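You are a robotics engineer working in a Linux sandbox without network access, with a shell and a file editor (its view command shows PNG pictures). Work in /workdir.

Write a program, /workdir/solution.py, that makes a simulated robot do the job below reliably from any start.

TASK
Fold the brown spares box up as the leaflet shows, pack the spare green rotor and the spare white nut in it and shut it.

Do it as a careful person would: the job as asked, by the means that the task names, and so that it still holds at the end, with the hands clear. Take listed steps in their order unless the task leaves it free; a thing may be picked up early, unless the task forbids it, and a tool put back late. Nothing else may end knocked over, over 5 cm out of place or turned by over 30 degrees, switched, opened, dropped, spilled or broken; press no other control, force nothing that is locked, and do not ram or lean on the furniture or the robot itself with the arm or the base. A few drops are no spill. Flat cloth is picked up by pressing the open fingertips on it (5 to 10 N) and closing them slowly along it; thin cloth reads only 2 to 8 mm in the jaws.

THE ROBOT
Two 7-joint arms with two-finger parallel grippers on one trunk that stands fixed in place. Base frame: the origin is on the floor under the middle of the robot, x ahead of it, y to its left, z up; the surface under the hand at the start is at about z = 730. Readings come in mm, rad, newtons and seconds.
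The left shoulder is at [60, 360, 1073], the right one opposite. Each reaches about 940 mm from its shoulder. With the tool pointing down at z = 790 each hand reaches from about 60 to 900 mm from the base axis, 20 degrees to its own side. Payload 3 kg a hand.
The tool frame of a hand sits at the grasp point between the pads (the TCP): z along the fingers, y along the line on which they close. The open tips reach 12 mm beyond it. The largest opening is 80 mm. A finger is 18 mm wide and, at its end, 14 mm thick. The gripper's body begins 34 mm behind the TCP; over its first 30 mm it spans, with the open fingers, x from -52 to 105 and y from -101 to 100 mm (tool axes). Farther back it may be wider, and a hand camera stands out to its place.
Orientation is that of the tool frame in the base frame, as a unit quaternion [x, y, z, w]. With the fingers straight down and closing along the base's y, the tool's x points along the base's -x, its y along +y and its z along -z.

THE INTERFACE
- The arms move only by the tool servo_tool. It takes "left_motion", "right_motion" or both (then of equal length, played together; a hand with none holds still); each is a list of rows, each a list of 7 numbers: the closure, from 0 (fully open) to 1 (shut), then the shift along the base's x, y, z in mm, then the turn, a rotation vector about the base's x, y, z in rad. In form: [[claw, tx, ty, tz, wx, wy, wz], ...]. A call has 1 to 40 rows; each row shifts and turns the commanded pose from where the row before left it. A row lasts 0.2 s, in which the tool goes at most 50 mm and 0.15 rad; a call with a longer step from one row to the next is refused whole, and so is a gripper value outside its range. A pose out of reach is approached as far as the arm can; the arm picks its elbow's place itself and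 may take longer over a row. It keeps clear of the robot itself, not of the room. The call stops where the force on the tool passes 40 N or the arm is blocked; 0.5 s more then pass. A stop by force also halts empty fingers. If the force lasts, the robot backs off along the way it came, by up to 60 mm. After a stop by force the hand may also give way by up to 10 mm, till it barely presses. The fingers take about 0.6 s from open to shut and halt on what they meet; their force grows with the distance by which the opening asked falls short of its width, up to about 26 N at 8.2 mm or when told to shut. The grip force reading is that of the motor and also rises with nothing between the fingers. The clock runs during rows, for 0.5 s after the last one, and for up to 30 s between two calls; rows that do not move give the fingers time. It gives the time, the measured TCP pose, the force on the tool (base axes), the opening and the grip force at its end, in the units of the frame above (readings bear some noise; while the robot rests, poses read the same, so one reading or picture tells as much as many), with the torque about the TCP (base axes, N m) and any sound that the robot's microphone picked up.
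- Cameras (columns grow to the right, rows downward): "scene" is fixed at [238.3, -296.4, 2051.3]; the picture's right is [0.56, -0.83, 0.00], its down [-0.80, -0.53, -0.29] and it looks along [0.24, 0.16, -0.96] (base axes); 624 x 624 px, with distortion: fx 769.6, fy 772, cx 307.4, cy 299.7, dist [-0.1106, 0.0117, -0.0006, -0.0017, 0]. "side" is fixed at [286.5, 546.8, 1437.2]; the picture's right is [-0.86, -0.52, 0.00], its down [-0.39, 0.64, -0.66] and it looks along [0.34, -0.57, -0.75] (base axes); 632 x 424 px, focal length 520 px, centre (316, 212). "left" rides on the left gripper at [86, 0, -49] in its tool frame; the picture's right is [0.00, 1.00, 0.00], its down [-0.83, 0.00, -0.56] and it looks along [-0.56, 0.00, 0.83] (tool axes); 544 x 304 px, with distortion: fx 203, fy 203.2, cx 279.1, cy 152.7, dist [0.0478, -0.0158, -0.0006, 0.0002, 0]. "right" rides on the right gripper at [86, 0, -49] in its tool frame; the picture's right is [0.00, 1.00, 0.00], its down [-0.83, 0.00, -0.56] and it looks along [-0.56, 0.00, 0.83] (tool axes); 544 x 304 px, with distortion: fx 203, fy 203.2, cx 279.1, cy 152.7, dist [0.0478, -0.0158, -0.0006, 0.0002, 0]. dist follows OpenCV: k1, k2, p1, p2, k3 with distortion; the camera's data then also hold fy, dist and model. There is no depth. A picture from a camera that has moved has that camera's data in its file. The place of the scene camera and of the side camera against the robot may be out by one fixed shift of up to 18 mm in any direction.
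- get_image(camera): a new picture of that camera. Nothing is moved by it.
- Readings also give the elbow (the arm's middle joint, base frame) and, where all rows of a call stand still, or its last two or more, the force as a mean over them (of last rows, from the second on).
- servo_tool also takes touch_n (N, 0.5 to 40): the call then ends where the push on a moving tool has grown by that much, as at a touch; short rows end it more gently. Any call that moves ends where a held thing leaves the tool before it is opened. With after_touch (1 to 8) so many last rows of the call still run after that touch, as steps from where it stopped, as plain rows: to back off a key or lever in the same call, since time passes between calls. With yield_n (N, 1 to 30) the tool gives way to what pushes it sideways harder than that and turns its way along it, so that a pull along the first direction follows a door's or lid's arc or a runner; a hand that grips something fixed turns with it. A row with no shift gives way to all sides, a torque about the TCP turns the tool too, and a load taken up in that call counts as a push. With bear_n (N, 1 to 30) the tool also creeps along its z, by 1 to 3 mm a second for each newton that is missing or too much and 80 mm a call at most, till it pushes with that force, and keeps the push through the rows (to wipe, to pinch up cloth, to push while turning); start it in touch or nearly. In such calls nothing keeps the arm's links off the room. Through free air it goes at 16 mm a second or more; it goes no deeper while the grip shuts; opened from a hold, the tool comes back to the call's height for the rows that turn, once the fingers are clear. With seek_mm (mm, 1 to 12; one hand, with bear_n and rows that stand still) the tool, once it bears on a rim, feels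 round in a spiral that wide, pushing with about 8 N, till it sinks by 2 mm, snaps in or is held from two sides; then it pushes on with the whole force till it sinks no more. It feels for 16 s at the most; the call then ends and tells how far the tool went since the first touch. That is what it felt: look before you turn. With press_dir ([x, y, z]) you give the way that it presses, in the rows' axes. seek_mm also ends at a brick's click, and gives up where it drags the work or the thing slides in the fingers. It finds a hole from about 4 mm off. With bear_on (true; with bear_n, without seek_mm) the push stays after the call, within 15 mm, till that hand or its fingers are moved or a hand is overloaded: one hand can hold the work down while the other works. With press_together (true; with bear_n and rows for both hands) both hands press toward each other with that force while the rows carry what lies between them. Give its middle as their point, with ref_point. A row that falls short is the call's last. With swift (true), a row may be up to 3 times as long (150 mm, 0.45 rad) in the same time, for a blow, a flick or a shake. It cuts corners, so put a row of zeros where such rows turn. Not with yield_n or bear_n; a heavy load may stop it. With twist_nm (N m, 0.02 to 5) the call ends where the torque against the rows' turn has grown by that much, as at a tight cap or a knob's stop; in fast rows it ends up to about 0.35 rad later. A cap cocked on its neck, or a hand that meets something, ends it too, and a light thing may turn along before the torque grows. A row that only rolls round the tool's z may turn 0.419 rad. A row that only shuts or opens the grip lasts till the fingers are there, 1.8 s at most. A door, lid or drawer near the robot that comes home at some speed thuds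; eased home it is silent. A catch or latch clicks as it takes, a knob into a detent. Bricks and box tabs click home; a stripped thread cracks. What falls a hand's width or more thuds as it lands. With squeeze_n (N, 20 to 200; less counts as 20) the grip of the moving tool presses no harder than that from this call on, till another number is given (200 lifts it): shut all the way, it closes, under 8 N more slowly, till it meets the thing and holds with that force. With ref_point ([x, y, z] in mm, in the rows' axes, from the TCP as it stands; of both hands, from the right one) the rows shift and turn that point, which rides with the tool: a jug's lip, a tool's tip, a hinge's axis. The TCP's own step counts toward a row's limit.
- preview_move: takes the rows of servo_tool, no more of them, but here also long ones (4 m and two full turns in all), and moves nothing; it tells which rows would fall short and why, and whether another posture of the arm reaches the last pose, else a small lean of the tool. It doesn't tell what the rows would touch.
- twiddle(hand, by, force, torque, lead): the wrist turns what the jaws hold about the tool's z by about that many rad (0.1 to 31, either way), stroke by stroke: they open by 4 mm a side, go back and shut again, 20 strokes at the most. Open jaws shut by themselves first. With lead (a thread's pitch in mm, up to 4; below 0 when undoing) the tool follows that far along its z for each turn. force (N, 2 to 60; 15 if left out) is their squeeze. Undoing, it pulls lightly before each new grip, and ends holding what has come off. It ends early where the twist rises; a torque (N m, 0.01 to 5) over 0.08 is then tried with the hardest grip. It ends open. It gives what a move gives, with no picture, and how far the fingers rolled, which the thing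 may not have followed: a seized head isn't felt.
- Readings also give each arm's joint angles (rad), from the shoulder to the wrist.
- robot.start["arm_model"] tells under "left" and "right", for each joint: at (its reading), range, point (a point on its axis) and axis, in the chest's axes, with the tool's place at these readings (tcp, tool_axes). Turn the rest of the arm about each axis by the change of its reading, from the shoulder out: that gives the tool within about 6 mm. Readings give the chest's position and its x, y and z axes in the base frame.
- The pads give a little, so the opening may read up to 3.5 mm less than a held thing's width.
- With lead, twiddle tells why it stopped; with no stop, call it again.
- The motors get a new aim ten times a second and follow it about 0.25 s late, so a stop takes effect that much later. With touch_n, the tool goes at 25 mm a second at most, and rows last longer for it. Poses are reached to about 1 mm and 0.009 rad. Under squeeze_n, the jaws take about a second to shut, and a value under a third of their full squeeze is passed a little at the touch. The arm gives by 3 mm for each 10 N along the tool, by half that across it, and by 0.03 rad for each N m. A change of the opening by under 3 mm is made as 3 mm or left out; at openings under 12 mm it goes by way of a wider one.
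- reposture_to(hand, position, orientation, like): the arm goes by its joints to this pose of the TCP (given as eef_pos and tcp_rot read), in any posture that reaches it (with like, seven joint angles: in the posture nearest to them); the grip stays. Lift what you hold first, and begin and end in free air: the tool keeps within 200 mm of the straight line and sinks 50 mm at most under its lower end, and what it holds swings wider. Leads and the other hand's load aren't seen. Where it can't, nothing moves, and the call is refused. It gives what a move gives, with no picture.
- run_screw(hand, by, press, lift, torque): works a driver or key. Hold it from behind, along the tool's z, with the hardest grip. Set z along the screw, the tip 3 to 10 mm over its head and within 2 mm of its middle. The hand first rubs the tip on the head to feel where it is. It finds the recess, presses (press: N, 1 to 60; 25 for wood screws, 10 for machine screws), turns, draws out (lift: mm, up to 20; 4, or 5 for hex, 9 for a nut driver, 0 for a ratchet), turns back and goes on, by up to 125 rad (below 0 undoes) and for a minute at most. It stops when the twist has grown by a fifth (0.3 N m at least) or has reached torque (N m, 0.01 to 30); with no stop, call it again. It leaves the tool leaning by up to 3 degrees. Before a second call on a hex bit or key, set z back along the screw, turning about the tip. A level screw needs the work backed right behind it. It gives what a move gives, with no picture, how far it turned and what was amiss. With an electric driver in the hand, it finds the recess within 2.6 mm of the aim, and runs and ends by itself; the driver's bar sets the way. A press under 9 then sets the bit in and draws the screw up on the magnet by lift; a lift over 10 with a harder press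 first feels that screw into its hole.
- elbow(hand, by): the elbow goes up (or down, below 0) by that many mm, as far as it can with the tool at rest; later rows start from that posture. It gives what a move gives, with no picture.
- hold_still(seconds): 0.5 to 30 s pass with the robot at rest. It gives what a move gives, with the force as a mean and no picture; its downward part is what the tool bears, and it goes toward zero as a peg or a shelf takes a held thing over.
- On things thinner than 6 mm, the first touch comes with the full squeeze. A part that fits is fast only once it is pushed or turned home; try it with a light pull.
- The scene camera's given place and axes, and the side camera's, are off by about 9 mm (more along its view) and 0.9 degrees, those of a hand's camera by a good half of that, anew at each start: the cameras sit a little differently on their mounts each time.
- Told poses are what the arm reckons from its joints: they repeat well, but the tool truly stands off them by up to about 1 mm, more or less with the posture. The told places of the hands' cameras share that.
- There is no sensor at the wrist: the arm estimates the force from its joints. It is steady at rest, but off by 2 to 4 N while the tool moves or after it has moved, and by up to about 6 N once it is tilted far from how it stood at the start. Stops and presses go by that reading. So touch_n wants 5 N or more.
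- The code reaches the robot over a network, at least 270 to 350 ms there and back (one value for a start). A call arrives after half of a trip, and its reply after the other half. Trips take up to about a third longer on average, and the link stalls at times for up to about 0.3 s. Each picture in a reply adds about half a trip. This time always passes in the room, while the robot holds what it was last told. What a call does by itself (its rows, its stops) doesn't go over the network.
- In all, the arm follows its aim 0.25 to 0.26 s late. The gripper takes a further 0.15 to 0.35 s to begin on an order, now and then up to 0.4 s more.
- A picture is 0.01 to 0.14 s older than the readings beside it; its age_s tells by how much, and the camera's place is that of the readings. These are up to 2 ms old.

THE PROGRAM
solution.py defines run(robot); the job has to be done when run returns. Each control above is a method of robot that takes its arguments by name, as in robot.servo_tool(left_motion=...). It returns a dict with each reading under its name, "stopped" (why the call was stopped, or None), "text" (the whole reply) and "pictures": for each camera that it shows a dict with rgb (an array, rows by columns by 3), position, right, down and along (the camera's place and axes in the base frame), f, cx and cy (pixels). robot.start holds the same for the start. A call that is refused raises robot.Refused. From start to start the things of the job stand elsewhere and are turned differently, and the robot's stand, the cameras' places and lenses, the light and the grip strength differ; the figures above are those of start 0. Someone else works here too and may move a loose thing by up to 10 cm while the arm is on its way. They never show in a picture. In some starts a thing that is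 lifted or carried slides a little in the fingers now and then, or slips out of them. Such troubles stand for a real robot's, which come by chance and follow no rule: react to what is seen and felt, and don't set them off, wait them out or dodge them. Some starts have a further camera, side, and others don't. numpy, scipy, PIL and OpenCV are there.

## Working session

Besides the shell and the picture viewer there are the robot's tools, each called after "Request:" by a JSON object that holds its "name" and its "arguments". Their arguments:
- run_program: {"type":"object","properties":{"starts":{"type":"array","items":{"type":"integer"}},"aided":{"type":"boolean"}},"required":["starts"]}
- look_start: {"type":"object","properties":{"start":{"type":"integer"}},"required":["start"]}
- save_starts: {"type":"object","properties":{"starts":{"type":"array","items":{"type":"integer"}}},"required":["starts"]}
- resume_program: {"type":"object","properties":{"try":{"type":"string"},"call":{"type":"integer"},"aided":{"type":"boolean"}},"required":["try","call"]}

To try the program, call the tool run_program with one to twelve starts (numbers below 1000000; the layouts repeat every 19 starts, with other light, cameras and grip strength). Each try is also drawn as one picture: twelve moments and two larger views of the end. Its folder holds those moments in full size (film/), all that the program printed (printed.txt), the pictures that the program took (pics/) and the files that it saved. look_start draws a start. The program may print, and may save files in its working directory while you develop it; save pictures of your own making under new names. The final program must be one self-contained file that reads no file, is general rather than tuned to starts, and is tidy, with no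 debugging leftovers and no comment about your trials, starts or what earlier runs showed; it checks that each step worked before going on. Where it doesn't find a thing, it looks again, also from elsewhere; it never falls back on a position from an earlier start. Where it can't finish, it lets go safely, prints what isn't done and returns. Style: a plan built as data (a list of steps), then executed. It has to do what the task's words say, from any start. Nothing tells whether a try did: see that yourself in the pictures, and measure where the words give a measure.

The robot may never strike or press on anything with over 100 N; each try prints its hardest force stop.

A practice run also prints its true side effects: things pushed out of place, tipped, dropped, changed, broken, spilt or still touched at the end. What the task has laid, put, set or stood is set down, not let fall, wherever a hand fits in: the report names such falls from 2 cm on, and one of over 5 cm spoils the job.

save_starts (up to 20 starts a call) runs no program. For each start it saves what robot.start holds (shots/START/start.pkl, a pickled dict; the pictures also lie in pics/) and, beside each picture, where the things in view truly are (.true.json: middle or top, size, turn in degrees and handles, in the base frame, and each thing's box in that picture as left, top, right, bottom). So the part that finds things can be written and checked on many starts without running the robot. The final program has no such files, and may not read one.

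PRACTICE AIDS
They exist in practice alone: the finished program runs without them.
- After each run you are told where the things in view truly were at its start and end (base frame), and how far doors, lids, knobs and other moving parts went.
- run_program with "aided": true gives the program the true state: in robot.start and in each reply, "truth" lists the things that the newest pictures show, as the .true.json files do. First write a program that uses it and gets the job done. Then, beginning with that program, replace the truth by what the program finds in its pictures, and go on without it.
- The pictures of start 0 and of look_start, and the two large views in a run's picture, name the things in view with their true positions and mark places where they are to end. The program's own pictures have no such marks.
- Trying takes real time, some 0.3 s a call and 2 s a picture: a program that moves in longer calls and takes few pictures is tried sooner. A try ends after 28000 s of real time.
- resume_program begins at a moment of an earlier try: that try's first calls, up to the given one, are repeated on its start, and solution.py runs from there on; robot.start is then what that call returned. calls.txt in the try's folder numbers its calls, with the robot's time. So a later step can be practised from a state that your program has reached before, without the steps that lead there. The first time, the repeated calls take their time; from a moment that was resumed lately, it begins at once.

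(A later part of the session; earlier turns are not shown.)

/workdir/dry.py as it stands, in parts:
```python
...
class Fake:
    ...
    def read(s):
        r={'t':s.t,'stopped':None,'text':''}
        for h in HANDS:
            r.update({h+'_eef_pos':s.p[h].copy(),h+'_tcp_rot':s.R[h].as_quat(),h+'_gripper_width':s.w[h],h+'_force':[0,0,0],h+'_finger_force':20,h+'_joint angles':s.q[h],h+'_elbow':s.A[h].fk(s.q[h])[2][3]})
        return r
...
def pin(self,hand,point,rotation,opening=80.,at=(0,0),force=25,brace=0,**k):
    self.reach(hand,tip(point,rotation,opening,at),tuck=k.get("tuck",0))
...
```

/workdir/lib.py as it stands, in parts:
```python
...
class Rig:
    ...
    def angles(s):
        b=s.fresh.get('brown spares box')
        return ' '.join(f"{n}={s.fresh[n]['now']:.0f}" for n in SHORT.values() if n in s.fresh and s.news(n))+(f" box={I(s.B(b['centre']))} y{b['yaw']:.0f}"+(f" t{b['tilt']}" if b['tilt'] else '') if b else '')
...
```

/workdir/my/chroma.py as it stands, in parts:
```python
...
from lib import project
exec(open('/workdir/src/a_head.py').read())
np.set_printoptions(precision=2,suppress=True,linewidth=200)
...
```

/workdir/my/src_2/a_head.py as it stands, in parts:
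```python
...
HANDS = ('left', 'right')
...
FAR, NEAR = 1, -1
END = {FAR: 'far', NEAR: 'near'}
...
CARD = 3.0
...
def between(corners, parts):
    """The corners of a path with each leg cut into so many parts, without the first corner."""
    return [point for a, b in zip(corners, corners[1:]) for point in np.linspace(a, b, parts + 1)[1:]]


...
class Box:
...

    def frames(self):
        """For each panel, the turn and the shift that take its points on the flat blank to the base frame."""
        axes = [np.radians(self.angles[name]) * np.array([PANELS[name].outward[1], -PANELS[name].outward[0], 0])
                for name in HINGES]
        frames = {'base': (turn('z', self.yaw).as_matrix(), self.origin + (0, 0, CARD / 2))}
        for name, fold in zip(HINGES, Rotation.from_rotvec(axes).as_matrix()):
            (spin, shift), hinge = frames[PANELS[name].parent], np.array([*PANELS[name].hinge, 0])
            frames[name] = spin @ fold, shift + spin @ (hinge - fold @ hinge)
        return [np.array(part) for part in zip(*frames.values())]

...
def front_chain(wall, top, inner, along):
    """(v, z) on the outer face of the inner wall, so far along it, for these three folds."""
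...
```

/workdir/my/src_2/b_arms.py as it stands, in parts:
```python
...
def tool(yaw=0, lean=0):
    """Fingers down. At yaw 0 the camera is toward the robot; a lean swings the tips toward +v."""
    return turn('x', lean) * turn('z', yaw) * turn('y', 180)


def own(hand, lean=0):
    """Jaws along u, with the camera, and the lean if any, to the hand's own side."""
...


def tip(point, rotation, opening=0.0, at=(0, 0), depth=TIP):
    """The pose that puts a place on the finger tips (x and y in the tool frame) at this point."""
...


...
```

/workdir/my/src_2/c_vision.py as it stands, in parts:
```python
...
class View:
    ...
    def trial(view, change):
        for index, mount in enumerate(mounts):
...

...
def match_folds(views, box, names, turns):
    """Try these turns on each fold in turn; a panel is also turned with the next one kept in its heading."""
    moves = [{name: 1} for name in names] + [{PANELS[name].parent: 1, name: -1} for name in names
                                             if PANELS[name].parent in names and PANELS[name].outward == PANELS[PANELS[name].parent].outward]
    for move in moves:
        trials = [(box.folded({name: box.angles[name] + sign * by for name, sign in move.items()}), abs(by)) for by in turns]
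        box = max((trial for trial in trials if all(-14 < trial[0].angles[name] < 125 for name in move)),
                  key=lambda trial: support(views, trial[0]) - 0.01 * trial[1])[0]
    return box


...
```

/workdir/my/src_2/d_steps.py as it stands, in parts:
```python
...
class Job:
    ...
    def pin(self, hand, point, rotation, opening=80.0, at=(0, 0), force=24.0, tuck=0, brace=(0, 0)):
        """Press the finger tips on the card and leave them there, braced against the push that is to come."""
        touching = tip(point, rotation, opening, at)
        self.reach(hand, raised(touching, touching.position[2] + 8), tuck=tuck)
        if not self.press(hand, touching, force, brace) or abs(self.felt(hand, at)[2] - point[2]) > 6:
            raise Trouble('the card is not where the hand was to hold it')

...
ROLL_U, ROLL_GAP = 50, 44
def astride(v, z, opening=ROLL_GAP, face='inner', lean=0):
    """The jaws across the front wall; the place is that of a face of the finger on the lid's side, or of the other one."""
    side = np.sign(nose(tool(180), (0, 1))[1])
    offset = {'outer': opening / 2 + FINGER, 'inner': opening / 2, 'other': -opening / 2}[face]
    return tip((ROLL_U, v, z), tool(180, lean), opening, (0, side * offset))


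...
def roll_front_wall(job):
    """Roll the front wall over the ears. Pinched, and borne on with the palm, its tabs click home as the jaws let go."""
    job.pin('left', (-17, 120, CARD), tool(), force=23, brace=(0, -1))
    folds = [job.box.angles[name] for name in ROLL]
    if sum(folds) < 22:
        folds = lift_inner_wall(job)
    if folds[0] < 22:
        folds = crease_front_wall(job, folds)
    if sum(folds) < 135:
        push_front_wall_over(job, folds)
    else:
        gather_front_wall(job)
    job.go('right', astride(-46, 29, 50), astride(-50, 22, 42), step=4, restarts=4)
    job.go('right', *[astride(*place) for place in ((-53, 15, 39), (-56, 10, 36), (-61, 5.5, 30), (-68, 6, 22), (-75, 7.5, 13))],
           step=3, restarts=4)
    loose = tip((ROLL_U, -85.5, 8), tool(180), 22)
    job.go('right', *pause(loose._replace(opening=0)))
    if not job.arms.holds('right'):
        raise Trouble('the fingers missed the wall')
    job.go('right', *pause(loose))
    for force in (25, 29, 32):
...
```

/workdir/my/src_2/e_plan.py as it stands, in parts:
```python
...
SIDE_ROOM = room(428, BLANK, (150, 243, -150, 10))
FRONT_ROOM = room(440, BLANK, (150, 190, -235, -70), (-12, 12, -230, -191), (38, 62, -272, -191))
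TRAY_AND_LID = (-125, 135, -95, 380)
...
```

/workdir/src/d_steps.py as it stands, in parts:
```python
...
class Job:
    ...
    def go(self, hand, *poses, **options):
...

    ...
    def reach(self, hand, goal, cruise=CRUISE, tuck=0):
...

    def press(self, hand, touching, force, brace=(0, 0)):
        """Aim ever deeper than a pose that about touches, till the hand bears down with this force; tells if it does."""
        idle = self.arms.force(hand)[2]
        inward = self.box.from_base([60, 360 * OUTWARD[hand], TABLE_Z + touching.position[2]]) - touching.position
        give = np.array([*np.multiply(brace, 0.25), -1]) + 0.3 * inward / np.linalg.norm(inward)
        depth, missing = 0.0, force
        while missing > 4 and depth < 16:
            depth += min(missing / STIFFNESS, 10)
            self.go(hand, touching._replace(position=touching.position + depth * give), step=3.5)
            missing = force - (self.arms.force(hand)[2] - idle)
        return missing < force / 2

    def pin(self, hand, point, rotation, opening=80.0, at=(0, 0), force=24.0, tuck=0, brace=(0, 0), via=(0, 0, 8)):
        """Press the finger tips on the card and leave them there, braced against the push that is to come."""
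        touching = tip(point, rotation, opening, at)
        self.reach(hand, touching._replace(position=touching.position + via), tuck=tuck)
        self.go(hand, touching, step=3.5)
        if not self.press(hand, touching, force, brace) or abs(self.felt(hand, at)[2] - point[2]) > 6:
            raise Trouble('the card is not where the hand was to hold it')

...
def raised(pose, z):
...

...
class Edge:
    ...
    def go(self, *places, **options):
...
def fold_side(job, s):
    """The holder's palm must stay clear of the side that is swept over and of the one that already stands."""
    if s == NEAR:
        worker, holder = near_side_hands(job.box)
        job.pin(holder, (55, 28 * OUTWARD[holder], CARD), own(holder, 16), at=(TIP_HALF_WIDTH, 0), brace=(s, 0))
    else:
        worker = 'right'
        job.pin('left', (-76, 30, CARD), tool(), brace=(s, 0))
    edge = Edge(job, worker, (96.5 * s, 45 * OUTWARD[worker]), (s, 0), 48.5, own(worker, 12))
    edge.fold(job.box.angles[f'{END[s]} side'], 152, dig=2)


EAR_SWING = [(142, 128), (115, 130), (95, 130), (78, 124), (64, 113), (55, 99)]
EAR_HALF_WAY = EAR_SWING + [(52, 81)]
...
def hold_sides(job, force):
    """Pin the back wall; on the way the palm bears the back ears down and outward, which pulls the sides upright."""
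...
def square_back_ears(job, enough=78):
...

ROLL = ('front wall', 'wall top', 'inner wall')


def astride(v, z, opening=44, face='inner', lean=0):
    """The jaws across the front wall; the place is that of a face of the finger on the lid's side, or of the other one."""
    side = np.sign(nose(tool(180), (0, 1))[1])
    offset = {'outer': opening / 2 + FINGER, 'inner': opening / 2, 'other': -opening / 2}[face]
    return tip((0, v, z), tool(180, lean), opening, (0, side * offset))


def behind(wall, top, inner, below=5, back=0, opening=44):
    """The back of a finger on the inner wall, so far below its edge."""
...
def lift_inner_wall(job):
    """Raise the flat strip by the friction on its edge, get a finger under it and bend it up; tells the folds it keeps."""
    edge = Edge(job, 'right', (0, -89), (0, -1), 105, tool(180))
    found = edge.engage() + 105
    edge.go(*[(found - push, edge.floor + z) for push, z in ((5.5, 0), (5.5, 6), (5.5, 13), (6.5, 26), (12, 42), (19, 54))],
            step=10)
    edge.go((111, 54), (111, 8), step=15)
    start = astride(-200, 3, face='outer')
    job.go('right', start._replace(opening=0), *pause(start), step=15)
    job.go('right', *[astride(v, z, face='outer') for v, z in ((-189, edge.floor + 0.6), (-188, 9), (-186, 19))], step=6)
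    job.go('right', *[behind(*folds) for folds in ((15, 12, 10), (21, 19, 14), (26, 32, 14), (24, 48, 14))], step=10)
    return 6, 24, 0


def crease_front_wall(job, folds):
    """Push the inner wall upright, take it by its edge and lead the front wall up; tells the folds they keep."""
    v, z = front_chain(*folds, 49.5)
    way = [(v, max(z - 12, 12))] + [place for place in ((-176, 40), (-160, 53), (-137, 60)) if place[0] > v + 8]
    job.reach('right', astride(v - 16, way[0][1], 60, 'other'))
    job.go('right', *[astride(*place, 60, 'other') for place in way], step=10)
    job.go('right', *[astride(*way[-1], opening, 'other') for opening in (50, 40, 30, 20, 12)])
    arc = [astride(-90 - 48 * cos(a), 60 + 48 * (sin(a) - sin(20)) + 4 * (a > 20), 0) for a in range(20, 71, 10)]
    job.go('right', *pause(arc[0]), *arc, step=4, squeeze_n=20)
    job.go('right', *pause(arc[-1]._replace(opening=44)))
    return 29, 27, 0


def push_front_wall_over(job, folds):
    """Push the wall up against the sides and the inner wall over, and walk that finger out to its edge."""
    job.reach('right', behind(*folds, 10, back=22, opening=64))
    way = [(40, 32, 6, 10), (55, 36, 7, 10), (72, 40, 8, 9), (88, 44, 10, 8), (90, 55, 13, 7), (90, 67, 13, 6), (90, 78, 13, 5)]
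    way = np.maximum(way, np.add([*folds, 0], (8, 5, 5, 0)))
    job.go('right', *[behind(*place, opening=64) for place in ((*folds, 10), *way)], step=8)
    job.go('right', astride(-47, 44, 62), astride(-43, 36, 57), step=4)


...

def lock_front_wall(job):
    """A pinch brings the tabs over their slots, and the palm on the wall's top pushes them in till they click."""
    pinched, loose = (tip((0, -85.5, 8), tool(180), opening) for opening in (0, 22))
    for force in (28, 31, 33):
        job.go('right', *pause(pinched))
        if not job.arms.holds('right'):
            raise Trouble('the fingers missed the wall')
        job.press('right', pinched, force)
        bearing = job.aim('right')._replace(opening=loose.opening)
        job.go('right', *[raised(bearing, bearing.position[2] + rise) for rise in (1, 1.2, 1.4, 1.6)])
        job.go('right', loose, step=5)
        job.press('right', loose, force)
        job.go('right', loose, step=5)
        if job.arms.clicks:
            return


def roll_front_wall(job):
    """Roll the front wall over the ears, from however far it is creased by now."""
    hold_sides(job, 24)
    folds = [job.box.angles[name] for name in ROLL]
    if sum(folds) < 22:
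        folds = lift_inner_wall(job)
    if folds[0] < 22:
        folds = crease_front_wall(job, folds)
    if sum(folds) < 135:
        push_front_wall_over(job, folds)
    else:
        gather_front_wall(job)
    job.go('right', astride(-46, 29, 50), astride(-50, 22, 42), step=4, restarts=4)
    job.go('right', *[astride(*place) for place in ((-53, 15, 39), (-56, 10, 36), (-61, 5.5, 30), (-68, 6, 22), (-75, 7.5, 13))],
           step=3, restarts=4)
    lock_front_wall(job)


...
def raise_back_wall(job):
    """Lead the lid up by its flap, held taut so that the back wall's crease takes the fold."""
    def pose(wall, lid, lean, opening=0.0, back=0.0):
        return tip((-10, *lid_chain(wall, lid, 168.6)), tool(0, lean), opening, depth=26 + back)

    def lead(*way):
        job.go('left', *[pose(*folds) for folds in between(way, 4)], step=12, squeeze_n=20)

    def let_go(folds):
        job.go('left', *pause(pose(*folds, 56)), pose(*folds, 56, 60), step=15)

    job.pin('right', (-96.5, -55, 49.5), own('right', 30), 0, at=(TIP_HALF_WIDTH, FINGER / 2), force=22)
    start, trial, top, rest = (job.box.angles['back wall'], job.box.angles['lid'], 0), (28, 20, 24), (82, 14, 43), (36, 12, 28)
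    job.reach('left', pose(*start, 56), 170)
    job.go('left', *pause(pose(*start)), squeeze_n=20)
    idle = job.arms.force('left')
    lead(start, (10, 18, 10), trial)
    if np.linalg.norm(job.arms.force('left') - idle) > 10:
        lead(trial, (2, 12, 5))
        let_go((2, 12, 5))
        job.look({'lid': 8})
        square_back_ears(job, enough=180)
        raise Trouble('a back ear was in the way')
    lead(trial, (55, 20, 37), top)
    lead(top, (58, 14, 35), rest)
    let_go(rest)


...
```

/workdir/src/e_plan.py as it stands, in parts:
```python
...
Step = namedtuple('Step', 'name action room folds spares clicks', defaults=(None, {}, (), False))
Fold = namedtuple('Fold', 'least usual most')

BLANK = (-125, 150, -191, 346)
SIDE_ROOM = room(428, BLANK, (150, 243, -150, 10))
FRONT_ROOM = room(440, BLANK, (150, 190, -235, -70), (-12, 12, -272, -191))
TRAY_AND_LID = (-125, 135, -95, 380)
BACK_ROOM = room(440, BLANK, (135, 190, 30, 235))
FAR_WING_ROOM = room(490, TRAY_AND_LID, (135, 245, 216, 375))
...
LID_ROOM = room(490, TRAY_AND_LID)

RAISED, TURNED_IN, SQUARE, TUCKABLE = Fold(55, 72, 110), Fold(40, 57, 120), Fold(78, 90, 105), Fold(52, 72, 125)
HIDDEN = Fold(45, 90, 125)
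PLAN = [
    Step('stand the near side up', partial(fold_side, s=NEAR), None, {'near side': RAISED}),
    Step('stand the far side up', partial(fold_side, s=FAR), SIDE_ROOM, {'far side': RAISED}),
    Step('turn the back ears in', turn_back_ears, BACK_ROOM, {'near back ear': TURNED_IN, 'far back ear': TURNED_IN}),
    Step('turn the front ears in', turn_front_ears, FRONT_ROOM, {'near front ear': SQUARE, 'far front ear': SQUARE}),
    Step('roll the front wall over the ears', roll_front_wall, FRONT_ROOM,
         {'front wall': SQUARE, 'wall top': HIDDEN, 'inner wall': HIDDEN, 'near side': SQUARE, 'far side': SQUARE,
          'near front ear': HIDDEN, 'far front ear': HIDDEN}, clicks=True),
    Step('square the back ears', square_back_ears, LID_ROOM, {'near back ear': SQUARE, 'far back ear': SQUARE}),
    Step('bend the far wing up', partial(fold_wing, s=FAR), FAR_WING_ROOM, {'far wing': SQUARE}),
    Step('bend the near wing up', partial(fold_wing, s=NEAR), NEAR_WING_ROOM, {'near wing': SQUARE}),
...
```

```bash
cd /workdir; python3 - <<'E'
p='src/d_steps.py'; s=open(p).read()
def rep(a,b):
    global s
    assert s.count(a)==1,(s.count(a),a); s=s.replace(a,b)
rep(", brace=(0, 0), via=(0, 0, 8)):",", brace=(0, 0)):")
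rep('''        self.reach(hand, touching._replace(position=touching.position + via), tuck=tuck)
        self.go(hand, touching, step=3.5)
''','''        self.reach(hand, raised(touching, touching.position[2] + 8), tuck=tuck)
''')
rep("side'], 152, dig=2)","side'], 170, dig=2)")
a=s.index('EAR_SWING ='); b=s.index('ROLL = (')
s=s[:a]+'''EAR_SWING = [(128, 82), (126, 118), (112, 130), (95, 130), (78, 124), (64, 113), (55, 99), (52, 73), (58, 55), (68, 50), (77, 50)]


def turn_ears(job, where, enough=80):
    """Push each ear right round with the shut fingers, along a level way, so that it comes back to square."""
    (worker, holder), toward = (HANDS, 1) if where == 'back' else (HANDS[::-1], -1)

    def pose(u, v, z=35):
        return tip((s * u, toward * v, z), own(worker))
    if job.box.angles['front wall'] > 75:
        job.pin(holder, (0, -86, 51), own(holder, 10), force=15)
    else:
        job.pin(holder, (0, -toward * 124, CARD), own(holder), 60, force=17)
    for s in (NEAR, FAR):
        if job.box.angles[f'{END[s]} {where} ear'] < enough:
            job.reach(worker, pose(*EAR_SWING[0]))
            job.go(worker, *[pose(*place) for place in EAR_SWING[1:]], step=12)
            job.go(worker, *[pose(*place) for place in EAR_SWING[-2:5:-1]], pose(58, 125), pose(60, 132, 90), step=15)


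'''+s[b:]
rep("ROLL = ('front wall', 'wall top', 'inner wall')\n","ROLL_U = 50\n")
rep("return tip((0, v, z), tool(180, lean)","return tip((ROLL_U, v, z), tool(180, lean)")
rep("tip((0, -85.5, 8), tool(180), opening)","tip((ROLL_U, -85.5, 8), tool(180), opening)")
rep("    return 6, 24, 0","    return 6, 22")
rep("def crease_front_wall(job, folds):","def crease_front_wall(job, wall, top):")
rep("v, z = front_chain(*folds, 49.5)","v, z = front_chain(wall, top, 0, 49.5)")
rep("return 29, 27, 0","return 28, 27")
a=s.index('def push_front_wall_over'); b=s.index('def lock_front_wall')
s=s[:a]+'''def push_front_wall_over(job, wall, top):
    """Push the wall up against the sides and the inner wall over, and walk that finger out to its edge."""
    rise = between([(wall, top, 0, 14), (90, min(top + 10, 78), 8, 16)], 4)
    over = between([rise[-1], (90, 79, 12, 7)], 3)
    job.reach('right', behind(wall, top, 0, 14, back=25, opening=64))
    job.go('right', *[behind(*place, opening=64) for place in ((wall, top, 0, 14), *rise, *over)], step=8)
    job.go('right', astride(-47, 44, 62), astride(-43, 36, 57), step=4)


def gather_front_wall(job):
    """Stand a wall that is creased all through up again, and come down on the inner wall."""
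    job.reach('right', astride(-142, 24, 80, 'other', lean=30))
    job.go('right', astride(-115, 27, 80, 'other', lean=30), astride(-93, 42, 80, 'other', lean=30), step=8)
    job.go('right', *[astride(-93, 42, opening, 'other', lean=30) for opening in (70, 60, 52, 52)])
    job.go('right', astride(-95, 34, 51, 'other'), step=6)


'''+s[b:]
rep('''    hold_sides(job, 24)
    folds = [job.box.angles[name] for name in ROLL]
    if sum(folds) < 22:
        folds = lift_inner_wall(job)
    if folds[0] < 22:
        folds = crease_front_wall(job, folds)
    if sum(folds) < 135:
        push_front_wall_over(job, folds)
    else:
        gather_front_wall(job)
''','''    job.pin('left', (-17, 120, CARD), tool(), force=23, brace=(0, -1))
    wall, top = job.box.angles['front wall'], job.box.angles['wall top'] + job.box.angles['inner wall']
    if wall + top < 22:
        wall, top = lift_inner_wall(job)
    if wall < 20:
        wall, top = crease_front_wall(job, wall, top)
    if wall > 38 and top > 72:
        gather_front_wall(job)
    else:
        push_front_wall_over(job, wall, top)
''')
rep("square_back_ears(job, enough=180)","turn_ears(job, 'back', enough=180)")
open(p,'w').write(s)

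p='src/e_plan.py'; s=open(p).read()
rep("(-12, 12, -272, -191))","(-12, 12, -230, -191), (38, 62, -272, -191))")
rep("BLANK = (-125,","BLANK = (-138,")
rep("(150, 190, -235, -70)","(150, 180, -225, -30)")
rep("(135, 190, 30, 235))","(135, 180, 30, 225))")
rep("RAISED, TURNED_IN, SQUARE, TUCKABLE = Fold(55, 72, 110), Fold(40, 57, 120), Fold(78, 90, 105), Fold(52, 72, 125)",
    "RAISED, SPLAYED, SQUARE, TUCKABLE = Fold(76, 86, 110), Fold(-70, -35, 30), Fold(78, 90, 105), Fold(52, 72, 125)")
a=s.index("    Step('stand the near"); b=s.index("    Step('roll the front")
s=s[:a]+'''    Step('stand the near side up', partial(fold_side, s=NEAR), None,
         {'near side': RAISED, 'near front ear': SPLAYED, 'near back ear': SPLAYED}),
    Step('stand the far side up', partial(fold_side, s=FAR), SIDE_ROOM,
         {'far side': RAISED, 'far front ear': SPLAYED, 'far back ear': SPLAYED}),
    Step('turn the back ears in', partial(turn_ears, where='back'), BACK_ROOM,
         {'near back ear': SQUARE, 'far back ear': SQUARE}),
    Step('turn the front ears in', partial(turn_ears, where='front'), FRONT_ROOM,
         {'near front ear': SQUARE, 'far front ear': SQUARE}),
'''+s[b:]
rep("""    Step('square the back ears', square_back_ears, LID_ROOM, {'near back ear': SQUARE, 'far back ear': SQUARE}),
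""","")
open(p,'w').write(s)

p='src/c_vision.py'; s=open(p).read()
rep("if all(-14 < trial[0].angles[name] < 125 for name in move)),","if all(map(trial[0].possible, move))),")
open(p,'w').write(s)
p='src/a_head.py'; s=open(p).read()
rep('''    def frames(self):''','''    def possible(self, name):
        return (-60 if name.endswith('ear') else -14) < self.angles[name] < 125

    def frames(self):''')
open(p,'w').write(s)
E
./B; sed -n 73,92p dry.py | cut -c1-200
```

```text
Job.pin=pin; Job.press=lambda *a:True; Arms.holds=lambda s,h:s.aim[h].opening<1 and "lift_off" not in [f.name for f in traceback.extract_stack()]
IT=[float(a) for a in os.environ.get('IT','560,-395').split(',')]
Arms.holds=lambda s,h:traceback.extract_stack()[-2].name in("slide","roll_front_wall")
Arms.touch=lambda s,h,d:True
Arms.picture=lambda s,c:None
Eyes.view=lambda *a:None
def spot(view,likeness,middle,reach): return np.array([IT[0],IT[1]+(60 if likeness is nut_likeness else 0),middle[2]])
_open=Arms.opening
Arms.opening=lambda s,h:30 if s.reading[h+'_gripper_width']<1 and traceback.extract_stack()[-2].name=='pack' else _open(s,h)
def dry(x,y,yaw=0,only=None):
    rob=Fake(); job=Job(rob); Dev.job=job; job.box=Box(x,y,yaw); print('--- box',x,y)
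    for k,step in enumerate([Step('survey',lambda j:[j.pictures_from(p,(0,0)) for p in SURVEY]),PLAN[0],Step('slide',lambda j:slide(j,Box(500,20,0,j.box.angles)))]+PLAN[1:]):
        name=step.name
        if only and k and not any(o in name for o in only):
            job.box=job.box.folded({n:f.usual for n,f in step.folds.items()}); continue
        t=rob.t
        step.action(job); job.stand_back(); job.box=job.box.folded({n:f.usual for n,f in step.folds.items()})
        w=rob.worst; o=''
        for k,lim,low in (('gap',float(os.environ.get('G',45)),1),('hand',12,1),('reach',2,0),('elbowR',410,0),('elbowL',640,0),('lim',5,1),('sink',20,0)):
            if (w[k][0]<lim if low else w[k][0]>lim): o+=f' {k} {w[k][0]:.0f} ({w[k][1]})'
```

```bash
cd /workdir; sed -i '75s/"roll_front_wall"/"lock_front_wall"/' dry.py; for p in 440,-30 450,100 600,110; do timeout 250 python3 dry.py $p ears roll "far side" 2>&1 | grep -v survey | tail -6 | cut -c1-200; done; grep -n "== stand the near" -B2 runs/096_start39*/log.txt | cut -c1-80; sed -n 8,12p runs/096_start39*/calls.txt
```

```text
--- box 440.0 -30.0
stand the far side up     40s  gap 36 (flyr<engage:l7/knob) hand 3 (sweep) sink 23 (flyr<stand_back)
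turn the front ears in    39s  sink 46 (flyr<turn_ears)
roll the front wall over  91s  hand 3 (push_front_wall_over) elbowR 430 (lift_inner_wall)
total 226
--- box 450.0 100.0
stand the far side up     40s  hand 3 (sweep)
roll the front wall over  91s  hand 3 (push_front_wall_over)
total 226
--- box 600.0 110.0
stand the far side up     40s  gap 8 (sweep:l6/knob) hand 3 (sweep) reach 13 (engager)
roll the front wall over  91s  hand 3 (push_front_wall_over)
total 226
4-  reposture
5->> survey at 504,-36 y-19.5 err -0.9,0.1,0.4
6:== stand the near side up
8 16.6 s get_image
9 20.6 s reposture_to
10 22.2 s servo_tool
11 24.3 s servo_tool
12 26.9 s reposture_to
```

Request:
{"name": "run_program", "arguments": {"starts": [38,39,40,42], "aided": true}}

```text
start 38: the program ran to its end; ended at 804 s after 359 calls; force stops 4, the hardest at 46 N; side effects: none; picture: runs/099_start38/film.png
truly, at the start (base frame, mm): brown spares box middle [541.0, -29.0, 731.0], turned -7.0 degrees; spare green rotor middle [562.0, -396.0, 746.0], turned -139.0 degrees; brown spares box inside top [541.0, -27.0, 733.0], turned -7.0 degrees; spare white nut middle [550.0, -301.0, 743.0], turned -169.0 degrees; grey tray middle [562.0, -362.0, 735.0], turned -169.0 degrees; brown spares box left side middle [421.0, -15.0, 731.0], turned to 0.0 degrees (shut 90.0, open 0.0); brown spares box inner wall middle [521.0, -196.0, 731.0], turned to 0.0 degrees (shut 90.0, open 0.0); brown spares box left back ear middle [435.0, 97.0, 731.0], turned to 0.0 degrees (shut 90.0, open 0.0); brown spares box back wall middle [554.0, 83.0, 731.0], turned to -0.0 degrees (shut 90.0, open 0.0); brown spares box wall top middle [525.0, -169.0, 731.0], turned to -0.0 degrees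 (shut 90.0, open 0.0); brown spares box left front ear middle [408.0, -129.0, 731.0], turned to -0.0 degrees (shut 90.0, open 0.0); brown spares box front wall middle [528.0, -142.0, 731.0], turned to -0.0 degrees (shut 90.0, open 0.0); brown spares box right side middle [661.0, -43.0, 731.0], turned to 0.0 degrees (shut 90.0, open 0.0); brown spares box left lid wing middle [458.0, 207.0, 731.0], turned to 0.0 degrees (shut 90.0, open 0.0); brown spares box lid middle [567.0, 191.0, 731.0], turned to 0.0 degrees (shut 90.0, open 0.0); brown spares box right back ear middle [674.0, 69.0, 731.0], turned to 0.0 degrees (shut 90.0, open 0.0)
truly, at the end (base frame, mm): brown spares box middle [531.0, 8.0, 731.0], turned -2.0 degrees; spare green rotor middle [504.0, 2.0, 745.0], turned -89.0 degrees; brown spares box inside top [531.0, 10.0, 733.0], turned -2.0 degrees; spare white nut middle [589.0, 7.0, 742.0], turned -152.0 degrees; brown spares box wall top middle [528.0, -78.0, 780.0], turned to 87.5 degrees (shut 90.0, open 0.0); brown spares box front wall middle [528.0, -81.0, 756.0], turned to 89.4 degrees (shut 90.0, open 0.0); brown spares box inner wall middle [528.0, -74.0, 756.0], turned to 91.6 degrees (shut 90.0, open 0.0); brown spares box lid flap middle [529.0, -70.0, 753.0], turned to 87.4 degrees (shut 90.0, open 0.0); brown spares box right front ear middle [596.0, -80.0, 756.0], turned to 89.6 degrees (shut 90.0, open 0.0); brown spares box left front ear middle [461.0, -76.0, 756.0], turned to 89.6 degrees (shut 90.0, open 0.0); brown spares box lid middle [531.0, 14.0, 776.0], turned to 92.7 degrees (shut 90.0, open 0.0); brown spares box right lid wing middle [623.0, 8.0, 757.0], turned to 90.8 degrees (shut 90.0, open 0.0); brown spares box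 right side middle [628.0, 5.0, 756.0], turned to 89.5 degrees (shut 90.0, open 0.0); brown spares box left lid wing middle [440.0, 14.0, 757.0], turned to 91.1 degrees (shut 90.0, open 0.0); brown spares box left side middle [434.0, 11.0, 756.0], turned to 89.5 degrees (shut 90.0, open 0.0); brown spares box back wall middle [534.0, 97.0, 756.0], turned to 89.5 degrees (shut 90.0, open 0.0)
truly, parts that move: brown spares box left side turns from 90 (shut) to 0 (open) degrees: 0 at the start, 0 to 149.5 on the way, 89.5 at the end; brown spares box inner wall turns from 90 (shut) to 0 (open) degrees: 0 at the start, -1 to 118.8 on the way, 91.6 at the end; brown spares box left back ear turns from 90 (shut) to 0 (open) degrees: 0 at the start, -34.1 to 168.2 on the way, 90.3 at the end; brown spares box back wall turns from 90 (shut) to 0 (open) degrees: -0 at the start, -2.5 to 90.5 on the way, 89.5 at the end; brown spares box wall top turns from 90 (shut) to 0 (open) degrees: -0 at the start, -0.7 to 87.6 on the way, 87.5 at the end; brown spares box left front ear turns from 90 (shut) to 0 (open) degrees: -0 at the start, -34.1 to 160.6 on the way, 89.6 at the end; brown spares box front wall turns from 90 (shut) to 0 (open) degrees: -0 at the start, -0 to 96.8 on the way, 89.4 at the end; brown spares box right side turns from 90 (shut) to 0 (open) degrees: 0 at the start, 0 to 146.9 on the way, 89.5 at the end
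While trying to roll the front wall over the ears: stopped in row 6 (right hand): the force on the tool passed its limit at 46 N (the readings are from after the stop); the commanded pose is now the measured one
The box is folded, packed and shut.

start 39: the program ran to its end; ended at 707 s after 305 calls; force stops 5, the hardest at 46 N; side effects: none; picture: runs/099_start39/film.png
truly, at the start (base frame, mm): brown spares box middle [505.0, -36.0, 731.0], turned -20.0 degrees; spare green rotor middle [533.0, -379.0, 746.0], turned 158.0 degrees; brown spares box inside top [505.0, -35.0, 733.0], turned -20.0 degrees; spare white nut middle [612.0, -324.0, 743.0], turned 128.0 degrees; grey tray middle [563.0, -363.0, 735.0], turned 128.0 degrees; brown spares box back wall middle [542.0, 70.0, 731.0], turned to -0.0 degrees (shut 90.0, open 0.0); brown spares box left back ear middle [429.0, 110.0, 731.0], turned to 0.0 degrees (shut 90.0, open 0.0); brown spares box left side middle [391.0, 4.0, 731.0], turned to 0.0 degrees (shut 90.0, open 0.0); brown spares box inner wall middle [448.0, -194.0, 731.0], turned to 0.0 degrees (shut 90.0, open 0.0); brown spares box lid middle [579.0, 172.0, 731.0], turned to 0.0 degrees (shut 90.0, open 0.0); brown spares box left lid wing middle [475.0, 212.0, 731.0], turned to 0.0 degrees (shut 90.0, open 0.0); brown spares box wall top middle [457.0, -169.0, 731.0], turned to -0.0 degrees (shut 90.0, open 0.0); brown spares box right back ear middle [656.0, 30.0, 731.0], turned to 0.0 degrees (shut 90.0, open 0.0); brown spares box right front ear middle [580.0, -185.0, 731.0], turned to -0.0 degrees (shut 90.0, open 0.0); brown spares box right side middle [618.0, -77.0, 731.0], turned to 0.0 degrees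 (shut 90.0, open 0.0); brown spares box front wall middle [467.0, -143.0, 731.0], turned to -0.0 degrees (shut 90.0, open 0.0)
truly, at the end (base frame, mm): brown spares box middle [533.0, 75.0, 731.0], turned 2.0 degrees; spare green rotor middle [499.0, 72.0, 745.0], turned -150.0 degrees; brown spares box inside top [533.0, 76.0, 733.0], turned 2.0 degrees; spare white nut middle [588.0, 80.0, 742.0], turned 158.0 degrees; brown spares box wall top middle [536.0, -11.0, 780.0], turned to 89.8 degrees (shut 90.0, open 0.0); brown spares box front wall middle [537.0, -15.0, 756.0], turned to 89.4 degrees (shut 90.0, open 0.0); brown spares box inner wall middle [536.0, -8.0, 756.0], turned to 89.3 degrees (shut 90.0, open 0.0); brown spares box lid flap middle [536.0, -4.0, 753.0], turned to 87.3 degrees (shut 90.0, open 0.0); brown spares box right front ear middle [604.0, -9.0, 756.0], turned to 89.6 degrees (shut 90.0, open 0.0); brown spares box left front ear middle [469.0, -14.0, 755.0], turned to 89.6 degrees (shut 90.0, open 0.0); brown spares box lid middle [533.0, 80.0, 776.0], turned to 92.8 degrees (shut 90.0, open 0.0); brown spares box right lid wing middle [625.0, 81.0, 757.0], turned to 91.1 degrees (shut 90.0, open 0.0); brown spares box right side middle [630.0, 78.0, 756.0], turned to 89.4 degrees (shut 90.0, open 0.0); brown spares box left lid wing middle [442.0, 74.0, 757.0], turned to 91.4 degrees (shut 90.0, open 0.0); brown spares box left side middle [437.0, 71.0, 756.0], turned to 90.1 degrees (shut 90.0, open 0.0); brown spares box back wall middle [530.0, 164.0, 756.0], turned to 89.4 degrees (shut 90.0, open 0.0)
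truly, parts that move: brown spares box back wall turns from 90 (shut) to 0 (open) degrees: -0 at the start, -0.2 to 90.5 on the way, 89.4 at the end; brown spares box left back ear turns from 90 (shut) to 0 (open) degrees: 0 at the start, -76.9 to 170 on the way, 89.6 at the end; brown spares box left side turns from 90 (shut) to 0 (open) degrees: 0 at the start, 0 to 160.8 on the way, 90.1 at the end; brown spares box inner wall turns from 90 (shut) to 0 (open) degrees: 0 at the start, -0.7 to 104.9 on the way, 89.3 at the end; brown spares box lid turns from 90 (shut) to 0 (open) degrees: 0 at the start, -0.8 to 92.8 on the way, 92.8 at the end; brown spares box left lid wing turns from 90 (shut) to 0 (open) degrees: 0 at the start, 0 to 172 on the way, 91.4 at the end; brown spares box wall top turns from 90 (shut) to 0 (open) degrees: -0 at the start, -0.8 to 89.9 on the way, 89.8 at the end; brown spares box right back ear turns from 90 (shut) to 0 (open) degrees: 0 at the start, -24.5 to 163.7 on the way, 89.5 at the end
While trying to roll the front wall over the ears: stopped in row 6 (right hand): the force on the tool passed its limit at 46 N (the readings are from after the stop); the commanded pose is now the measured one
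The box is folded, packed and shut.

start 40: the program ran to its end; ended at 748 s after 321 calls; force stops 6, the hardest at 45 N; side effects: none; picture: runs/099_start40/film.png
truly, at the start (base frame, mm): brown spares box middle [535.0, -1.0, 731.0], turned 5.0 degrees; spare green rotor middle [594.0, -281.0, 746.0], turned -38.0 degrees; brown spares box inside top [534.0, 1.0, 733.0], turned 5.0 degrees; spare white nut middle [504.0, -312.0, 743.0], turned -68.0 degrees; brown spares box back wall middle [525.0, 112.0, 731.0], turned to -0.0 degrees (shut 90.0, open 0.0); brown spares box right back ear middle [645.0, 122.0, 731.0], turned to 0.0 degrees (shut 90.0, open 0.0); grey tray middle [561.0, -289.0, 735.0], turned -68.0 degrees; brown spares box lid middle [516.0, 220.0, 731.0], turned to 0.0 degrees (shut 90.0, open 0.0); brown spares box right lid wing middle [626.0, 232.0, 731.0], turned to 0.0 degrees (shut 90.0, open 0.0); brown spares box left front ear middle [424.0, -125.0, 731.0], turned to -0.0 degrees (shut 90.0, open 0.0); brown spares box inner wall middle [549.0, -168.0, 731.0], turned to -0.0 degrees (shut 90.0, open 0.0); brown spares box wall top middle [546.0, -141.0, 731.0], turned to -0.0 degrees (shut 90.0, open 0.0); brown spares box right side middle [655.0, 9.0, 731.0], turned to 0.0 degrees (shut 90.0, open 0.0); brown spares box left back ear middle [405.0, 102.0, 731.0], turned to 0.0 degrees (shut 90.0, open 0.0); brown spares box left lid wing middle [406.0, 214.0, 731.0], turned to 0.0 degrees (shut 90.0, open 0.0); brown spares box front wall middle [544.0, -114.0, 731.0], turned to -0.0 degrees (shut 90.0, open 0.0)
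truly, at the end (base frame, mm): brown spares box middle [534.0, 69.0, 731.0], turned -1.0 degrees; spare green rotor middle [513.0, 69.0, 745.0], turned -29.0 degrees; brown spares box inside top [534.0, 71.0, 733.0], turned -1.0 degrees; spare white nut middle [592.0, 71.0, 742.0], turned -44.0 degrees; brown spares box wall top middle [532.0, -17.0, 780.0], turned to 89.3 degrees (shut 90.0, open 0.0); brown spares box front wall middle [532.0, -20.0, 756.0], turned to 89.4 degrees (shut 90.0, open 0.0); brown spares box inner wall middle [532.0, -13.0, 756.0], turned to 89.8 degrees (shut 90.0, open 0.0); brown spares box lid flap middle [532.0, -9.0, 754.0], turned to 88.5 degrees (shut 90.0, open 0.0); brown spares box right front ear middle [600.0, -18.0, 756.0], turned to 89.6 degrees (shut 90.0, open 0.0); brown spares box left front ear middle [465.0, -15.0, 756.0], turned to 89.6 degrees (shut 90.0, open 0.0); brown spares box lid middle [534.0, 74.0, 776.0], turned to 91.8 degrees (shut 90.0, open 0.0); brown spares box right lid wing middle [625.0, 70.0, 758.0], turned to 91.1 degrees (shut 90.0, open 0.0); brown spares box right side middle [630.0, 68.0, 756.0], turned to 89.4 degrees (shut 90.0, open 0.0); brown spares box left lid wing middle [442.0, 73.0, 758.0], turned to 91.2 degrees (shut 90.0, open 0.0); brown spares box left side middle [437.0, 71.0, 756.0], turned to 89.4 degrees (shut 90.0, open 0.0); brown spares box back wall middle [535.0, 158.0, 756.0], turned to 90.3 degrees (shut 90.0, open 0.0)
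truly, parts that move: brown spares box back wall turns from 90 (shut) to 0 (open) degrees: -0 at the start, -0.1 to 90.5 on the way, 90.3 at the end; brown spares box right back ear turns from 90 (shut) to 0 (open) degrees: 0 at the start, -25.4 to 165.4 on the way, 89.8 at the end; brown spares box lid turns from 90 (shut) to 0 (open) degrees: 0 at the start, -0.7 to 91.8 on the way, 91.8 at the end; brown spares box right lid wing turns from 90 (shut) to 0 (open) degrees: 0 at the start, 0 to 172 on the way, 91.1 at the end; brown spares box left front ear turns from 90 (shut) to 0 (open) degrees: -0 at the start, -37.2 to 163.2 on the way, 89.6 at the end; brown spares box inner wall turns from 90 (shut) to 0 (open) degrees: -0 at the start, -1.6 to 110.1 on the way, 89.8 at the end; brown spares box wall top turns from 90 (shut) to 0 (open) degrees: -0 at the start, -0.9 to 89.3 on the way, 89.3 at the end; brown spares box right side turns from 90 (shut) to 0 (open) degrees: 0 at the start, 0 to 146.9 on the way, 89.4 at the end
While trying to roll the front wall over the ears: stopped in row 6 (right hand): the force on the tool passed its limit at 40 N (the readings are from after the stop); the commanded pose is now the measured one
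The box is folded, packed and shut.

start 42: the program ran to its end; ended at 748 s after 329 calls; force stops 5, the hardest at 47 N; side effects: none; picture: runs/099_start42/film.png
truly, at the start (base frame, mm): brown spares box middle [476.0, 54.0, 731.0], turned -15.0 degrees; spare green rotor middle [496.0, -352.0, 746.0], turned -2.0 degrees; brown spares box inside top [476.0, 56.0, 733.0], turned -15.0 degrees; spare white nut middle [441.0, -430.0, 743.0], turned -32.0 degrees; brown spares box right side middle [592.0, 23.0, 731.0], turned to 0.0 degrees (shut 90.0, open 0.0); brown spares box back wall middle [505.0, 164.0, 731.0], turned to -0.0 degrees (shut 90.0, open 0.0); brown spares box right back ear middle [621.0, 132.0, 731.0], turned to 0.0 degrees (shut 90.0, open 0.0); brown spares box front wall middle [447.0, -55.0, 731.0], turned to -0.0 degrees (shut 90.0, open 0.0); brown spares box right front ear middle [563.0, -88.0, 731.0], turned to -0.0 degrees (shut 90.0, open 0.0); brown spares box wall top middle [439.0, -82.0, 731.0], turned to -0.0 degrees (shut 90.0, open 0.0); brown spares box left side middle [359.0, 86.0, 731.0], turned to 0.0 degrees (shut 90.0, open 0.0); brown spares box inner wall middle [432.0, -108.0, 731.0], turned to -0.0 degrees (shut 90.0, open 0.0); brown spares box left back ear middle [389.0, 194.0, 731.0], turned to 0.0 degrees (shut 90.0, open 0.0); spares box leaflet middle [798.0, -57.0, 863.0], turned -90.0 degrees; brown spares box left front ear middle [330.0, -26.0, 731.0], turned to -0.0 degrees (shut 90.0, open 0.0); brown spares box lid middle [533.0, 268.0, 731.0], turned to 0.0 degrees (shut 90.0, open 0.0)
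truly, at the end (base frame, mm): brown spares box middle [532.0, 6.0, 731.0], turned -2.0 degrees; spare green rotor middle [510.0, 13.0, 745.0], turned 35.0 degrees; brown spares box inside top [533.0, 8.0, 733.0], turned -2.0 degrees; spare white nut middle [590.0, 9.0, 742.0], turned 33.0 degrees; brown spares box wall top middle [530.0, -80.0, 780.0], turned to 87.3 degrees (shut 90.0, open 0.0); brown spares box front wall middle [530.0, -83.0, 756.0], turned to 89.4 degrees (shut 90.0, open 0.0); brown spares box inner wall middle [530.0, -76.0, 756.0], turned to 91.8 degrees (shut 90.0, open 0.0); brown spares box lid flap middle [530.0, -72.0, 754.0], turned to 87.2 degrees (shut 90.0, open 0.0); brown spares box right front ear middle [598.0, -81.0, 756.0], turned to 89.6 degrees (shut 90.0, open 0.0); brown spares box left front ear middle [463.0, -78.0, 756.0], turned to 89.6 degrees (shut 90.0, open 0.0); brown spares box lid middle [533.0, 12.0, 776.0], turned to 92.9 degrees (shut 90.0, open 0.0); brown spares box right lid wing middle [624.0, 7.0, 758.0], turned to 90.8 degrees (shut 90.0, open 0.0); brown spares box right side middle [629.0, 4.0, 756.0], turned to 89.4 degrees (shut 90.0, open 0.0); brown spares box left lid wing middle [441.0, 12.0, 758.0], turned to 91.0 degrees (shut 90.0, open 0.0); brown spares box left side middle [436.0, 9.0, 756.0], turned to 89.4 degrees (shut 90.0, open 0.0); brown spares box back wall middle [535.0, 96.0, 756.0], turned to 89.3 degrees (shut 90.0, open 0.0)
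truly, parts that move: brown spares box right side turns from 90 (shut) to 0 (open) degrees: 0 at the start, 0 to 147.7 on the way, 89.4 at the end; brown spares box back wall turns from 90 (shut) to 0 (open) degrees: -0 at the start, -0.2 to 90.5 on the way, 89.3 at the end; brown spares box right back ear turns from 90 (shut) to 0 (open) degrees: 0 at the start, -27.4 to 165.4 on the way, 89.5 at the end; brown spares box front wall turns from 90 (shut) to 0 (open) degrees: -0 at the start, -0 to 96.1 on the way, 89.4 at the end; brown spares box right front ear turns from 90 (shut) to 0 (open) degrees: -0 at the start, -27.4 to 158.3 on the way, 89.6 at the end; brown spares box wall top turns from 90 (shut) to 0 (open) degrees: -0 at the start, -1.1 to 89.5 on the way, 87.3 at the end; brown spares box left side turns from 90 (shut) to 0 (open) degrees: 0 at the start, 0 to 152.2 on the way, 89.4 at the end; brown spares box inner wall turns from 90 (shut) to 0 (open) degrees: -0 at the start, -1.6 to 110.6 on the way, 91.8 at the end
While trying to roll the front wall over the ears: stopped in row 6 (right hand): the force on the tool passed its limit at 47 N (the readings are from after the stop); the commanded pose is now the measured one
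The box is folded, packed and shut.
```

```bash
cd /workdir; C=330 my/S 4
```

```text
099_start39
   stand near side up | [48]sweep:STOP l42 | [51]sweep:STOP l42 | @510,-38 y-19.8 err -0.2,-0.3,0.1 LS=91(91) LF=-40(-38) LB=-17(-38) q0.97 c0
   stand far side up | slide to 535,25 [-42, -15, -42, -41, -13] | @535,26 y0.5 err 0.0,-0.0,0.5 q0.98 c0 | @534,25 y-0.2 err 0.4,-0.3,0.3 RS=78(78) RF=-22(-22) RB=-21(-22) q0.94 c0
   roll front wall ov | [291]push_front_wall_over:STOP r44 | [295]push_front_wall_over:STOP r44 | [299]push_front_wall_over:STOP r46 | !!  stopped in row 6 (right hand): the force on the tool passed its li | @535,93 y4.0 err -1.2,0.8,-0.0 FW=54(52) WT=-12(36) IW=59(9) LS=89(84) RS=79(78) LF=84(88) RF=76(82) q0.92 c0 | @536,92 y4.1 
   shut lid | @532,75 y2.3 err -1.0,0.2,0.1 BW=92(89) LID=89(93) q0.90 c2 | !! The box is folded, packed and shut.
099_start42
   stand near side up | [46]sweep:STOP l42 | @481,53 y-15.8 err 0.6,0.9,-0.1 LS=82(85) LF=-39(-35) LB=-20(-35) q0.99 c0
   stand far side up | slide to 450,20 [-15, -10, -10, 40, 72] | @450,21 y0.3 err 0.0,0.5,-0.2 q0.99 c0 | @449,19 y-0.4 err -0.4,0.2,0.1 RS=79(80) RF=-29(-27) RB=-28(-27) q0.95 c0
   roll front wall ov | [290]push_front_wall_over:STOP r44 | [294]push_front_wall_over:STOP r47 | [297]push_front_wall_over:STOP r47 | !!  stopped in row 6 (right hand): the force on the tool passed its li | @448,82 y4.0 err -0.3,1.1,0.0 FW=51(53) WT=7(34) IW=51(8) LS=85(82) RS=78(78) LF=80(85) RF=72(82) q0.91 c0 | [333]push_front_
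   bend far wing up | slide to 505,20 [42, -23, -23, -15, 17] | @505,21 y0.0 err 0.1,0.3,0.0 q0.97 c2 | @507,21 y0.4 err 0.6,0.4,-0.0 RW=90(91) q0.96 c2
   bend near wing up | slide to 535,20 [55, 11, 11, 15, -13] | @536,22 y-0.0 err 0.5,0.7,-0.0 q0.96 c2 | @533,20 y-0.3 err 0.4,0.3,0.2 LW=90(91) q0.97 c2
   shut lid | @531,7 y-1.4 err -0.6,1.5,0.3 BW=94(89) LID=87(93) q0.95 c2 | !! The box is folded, packed and shut.
099_start40
   stand near side up | [52]sweep:STOP l43 | @541,-0 y3.8 err 0.1,0.8,-0.2 LS=86(85) LF=-32(-33) LB=-30(-33) q0.99 c0
   stand far side up | slide to 500,70 [-11, -13, -50, -10, 22] | @499,70 y0.1 err 0.2,0.6,0.1 q0.99 c0 | [99]press:STOP l40 | @499,68 y-0.6 err -0.4,0.5,0.0 RS=79(79) RF=-24(-24) RB=-20(-24) q0.98 c0
   roll front wall ov | [298]push_front_wall_over:STOP r45 | [302]push_front_wall_over:STOP r45 | [306]push_front_wall_over:STOP r40 | !!  stopped in row 6 (right hand): the force on the tool passed its li | @499,135 y2.5 err 0.0,0.9,0.3 FW=50(52) WT=6(34) IW=53(8) LS=87(83) RS=80(78) LF=78(85) RF=72(83) q0.96 c0 | slide to 535,85 
   shut lid | @533,70 y-0.8 err -0.8,0.9,-0.2 BW=93(90) LID=89(92) q0.97 c2 | !! The box is folded, packed and shut.
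099_start38
   stand near side up | [36]pry:STOP r40 | @543,-30 y-7.9 err 0.0,0.1,-0.3 LS=84(82) LF=-33(-34) LB=-21(-34) q0.99 c0
   stand far side up | slide to 535,30 [-31, -15, -42, -45, -13] | @535,30 y-0.2 err -0.2,0.6,-0.2 q0.99 c0 | @534,28 y-1.1 err 0.1,0.8,-0.0 RS=77(78) RF=-24(-23) RB=-19(-23) q0.95 c0
   roll front wall ov | [277]push_front_wall_over:STOP r45 | [281]push_front_wall_over:STOP r45 | [284]push_front_wall_over:STOP r46 | !!  stopped in row 6 (right hand): the force on the tool passed its li | @531,100 y4.1 err 0.4,0.8,-0.3 FW=52(53) WT=-2(30) IW=55(9) LS=85(81) RS=77(78) LF=78(83) RF=81(82) q0.89 c0 | @519,43 y-37.0
   shut lid | @531,8 y-1.9 err 0.5,-0.4,-0.2 BW=93(90) LID=89(93) q0.98 c2 | !! The box is folded, packed and shut.
```

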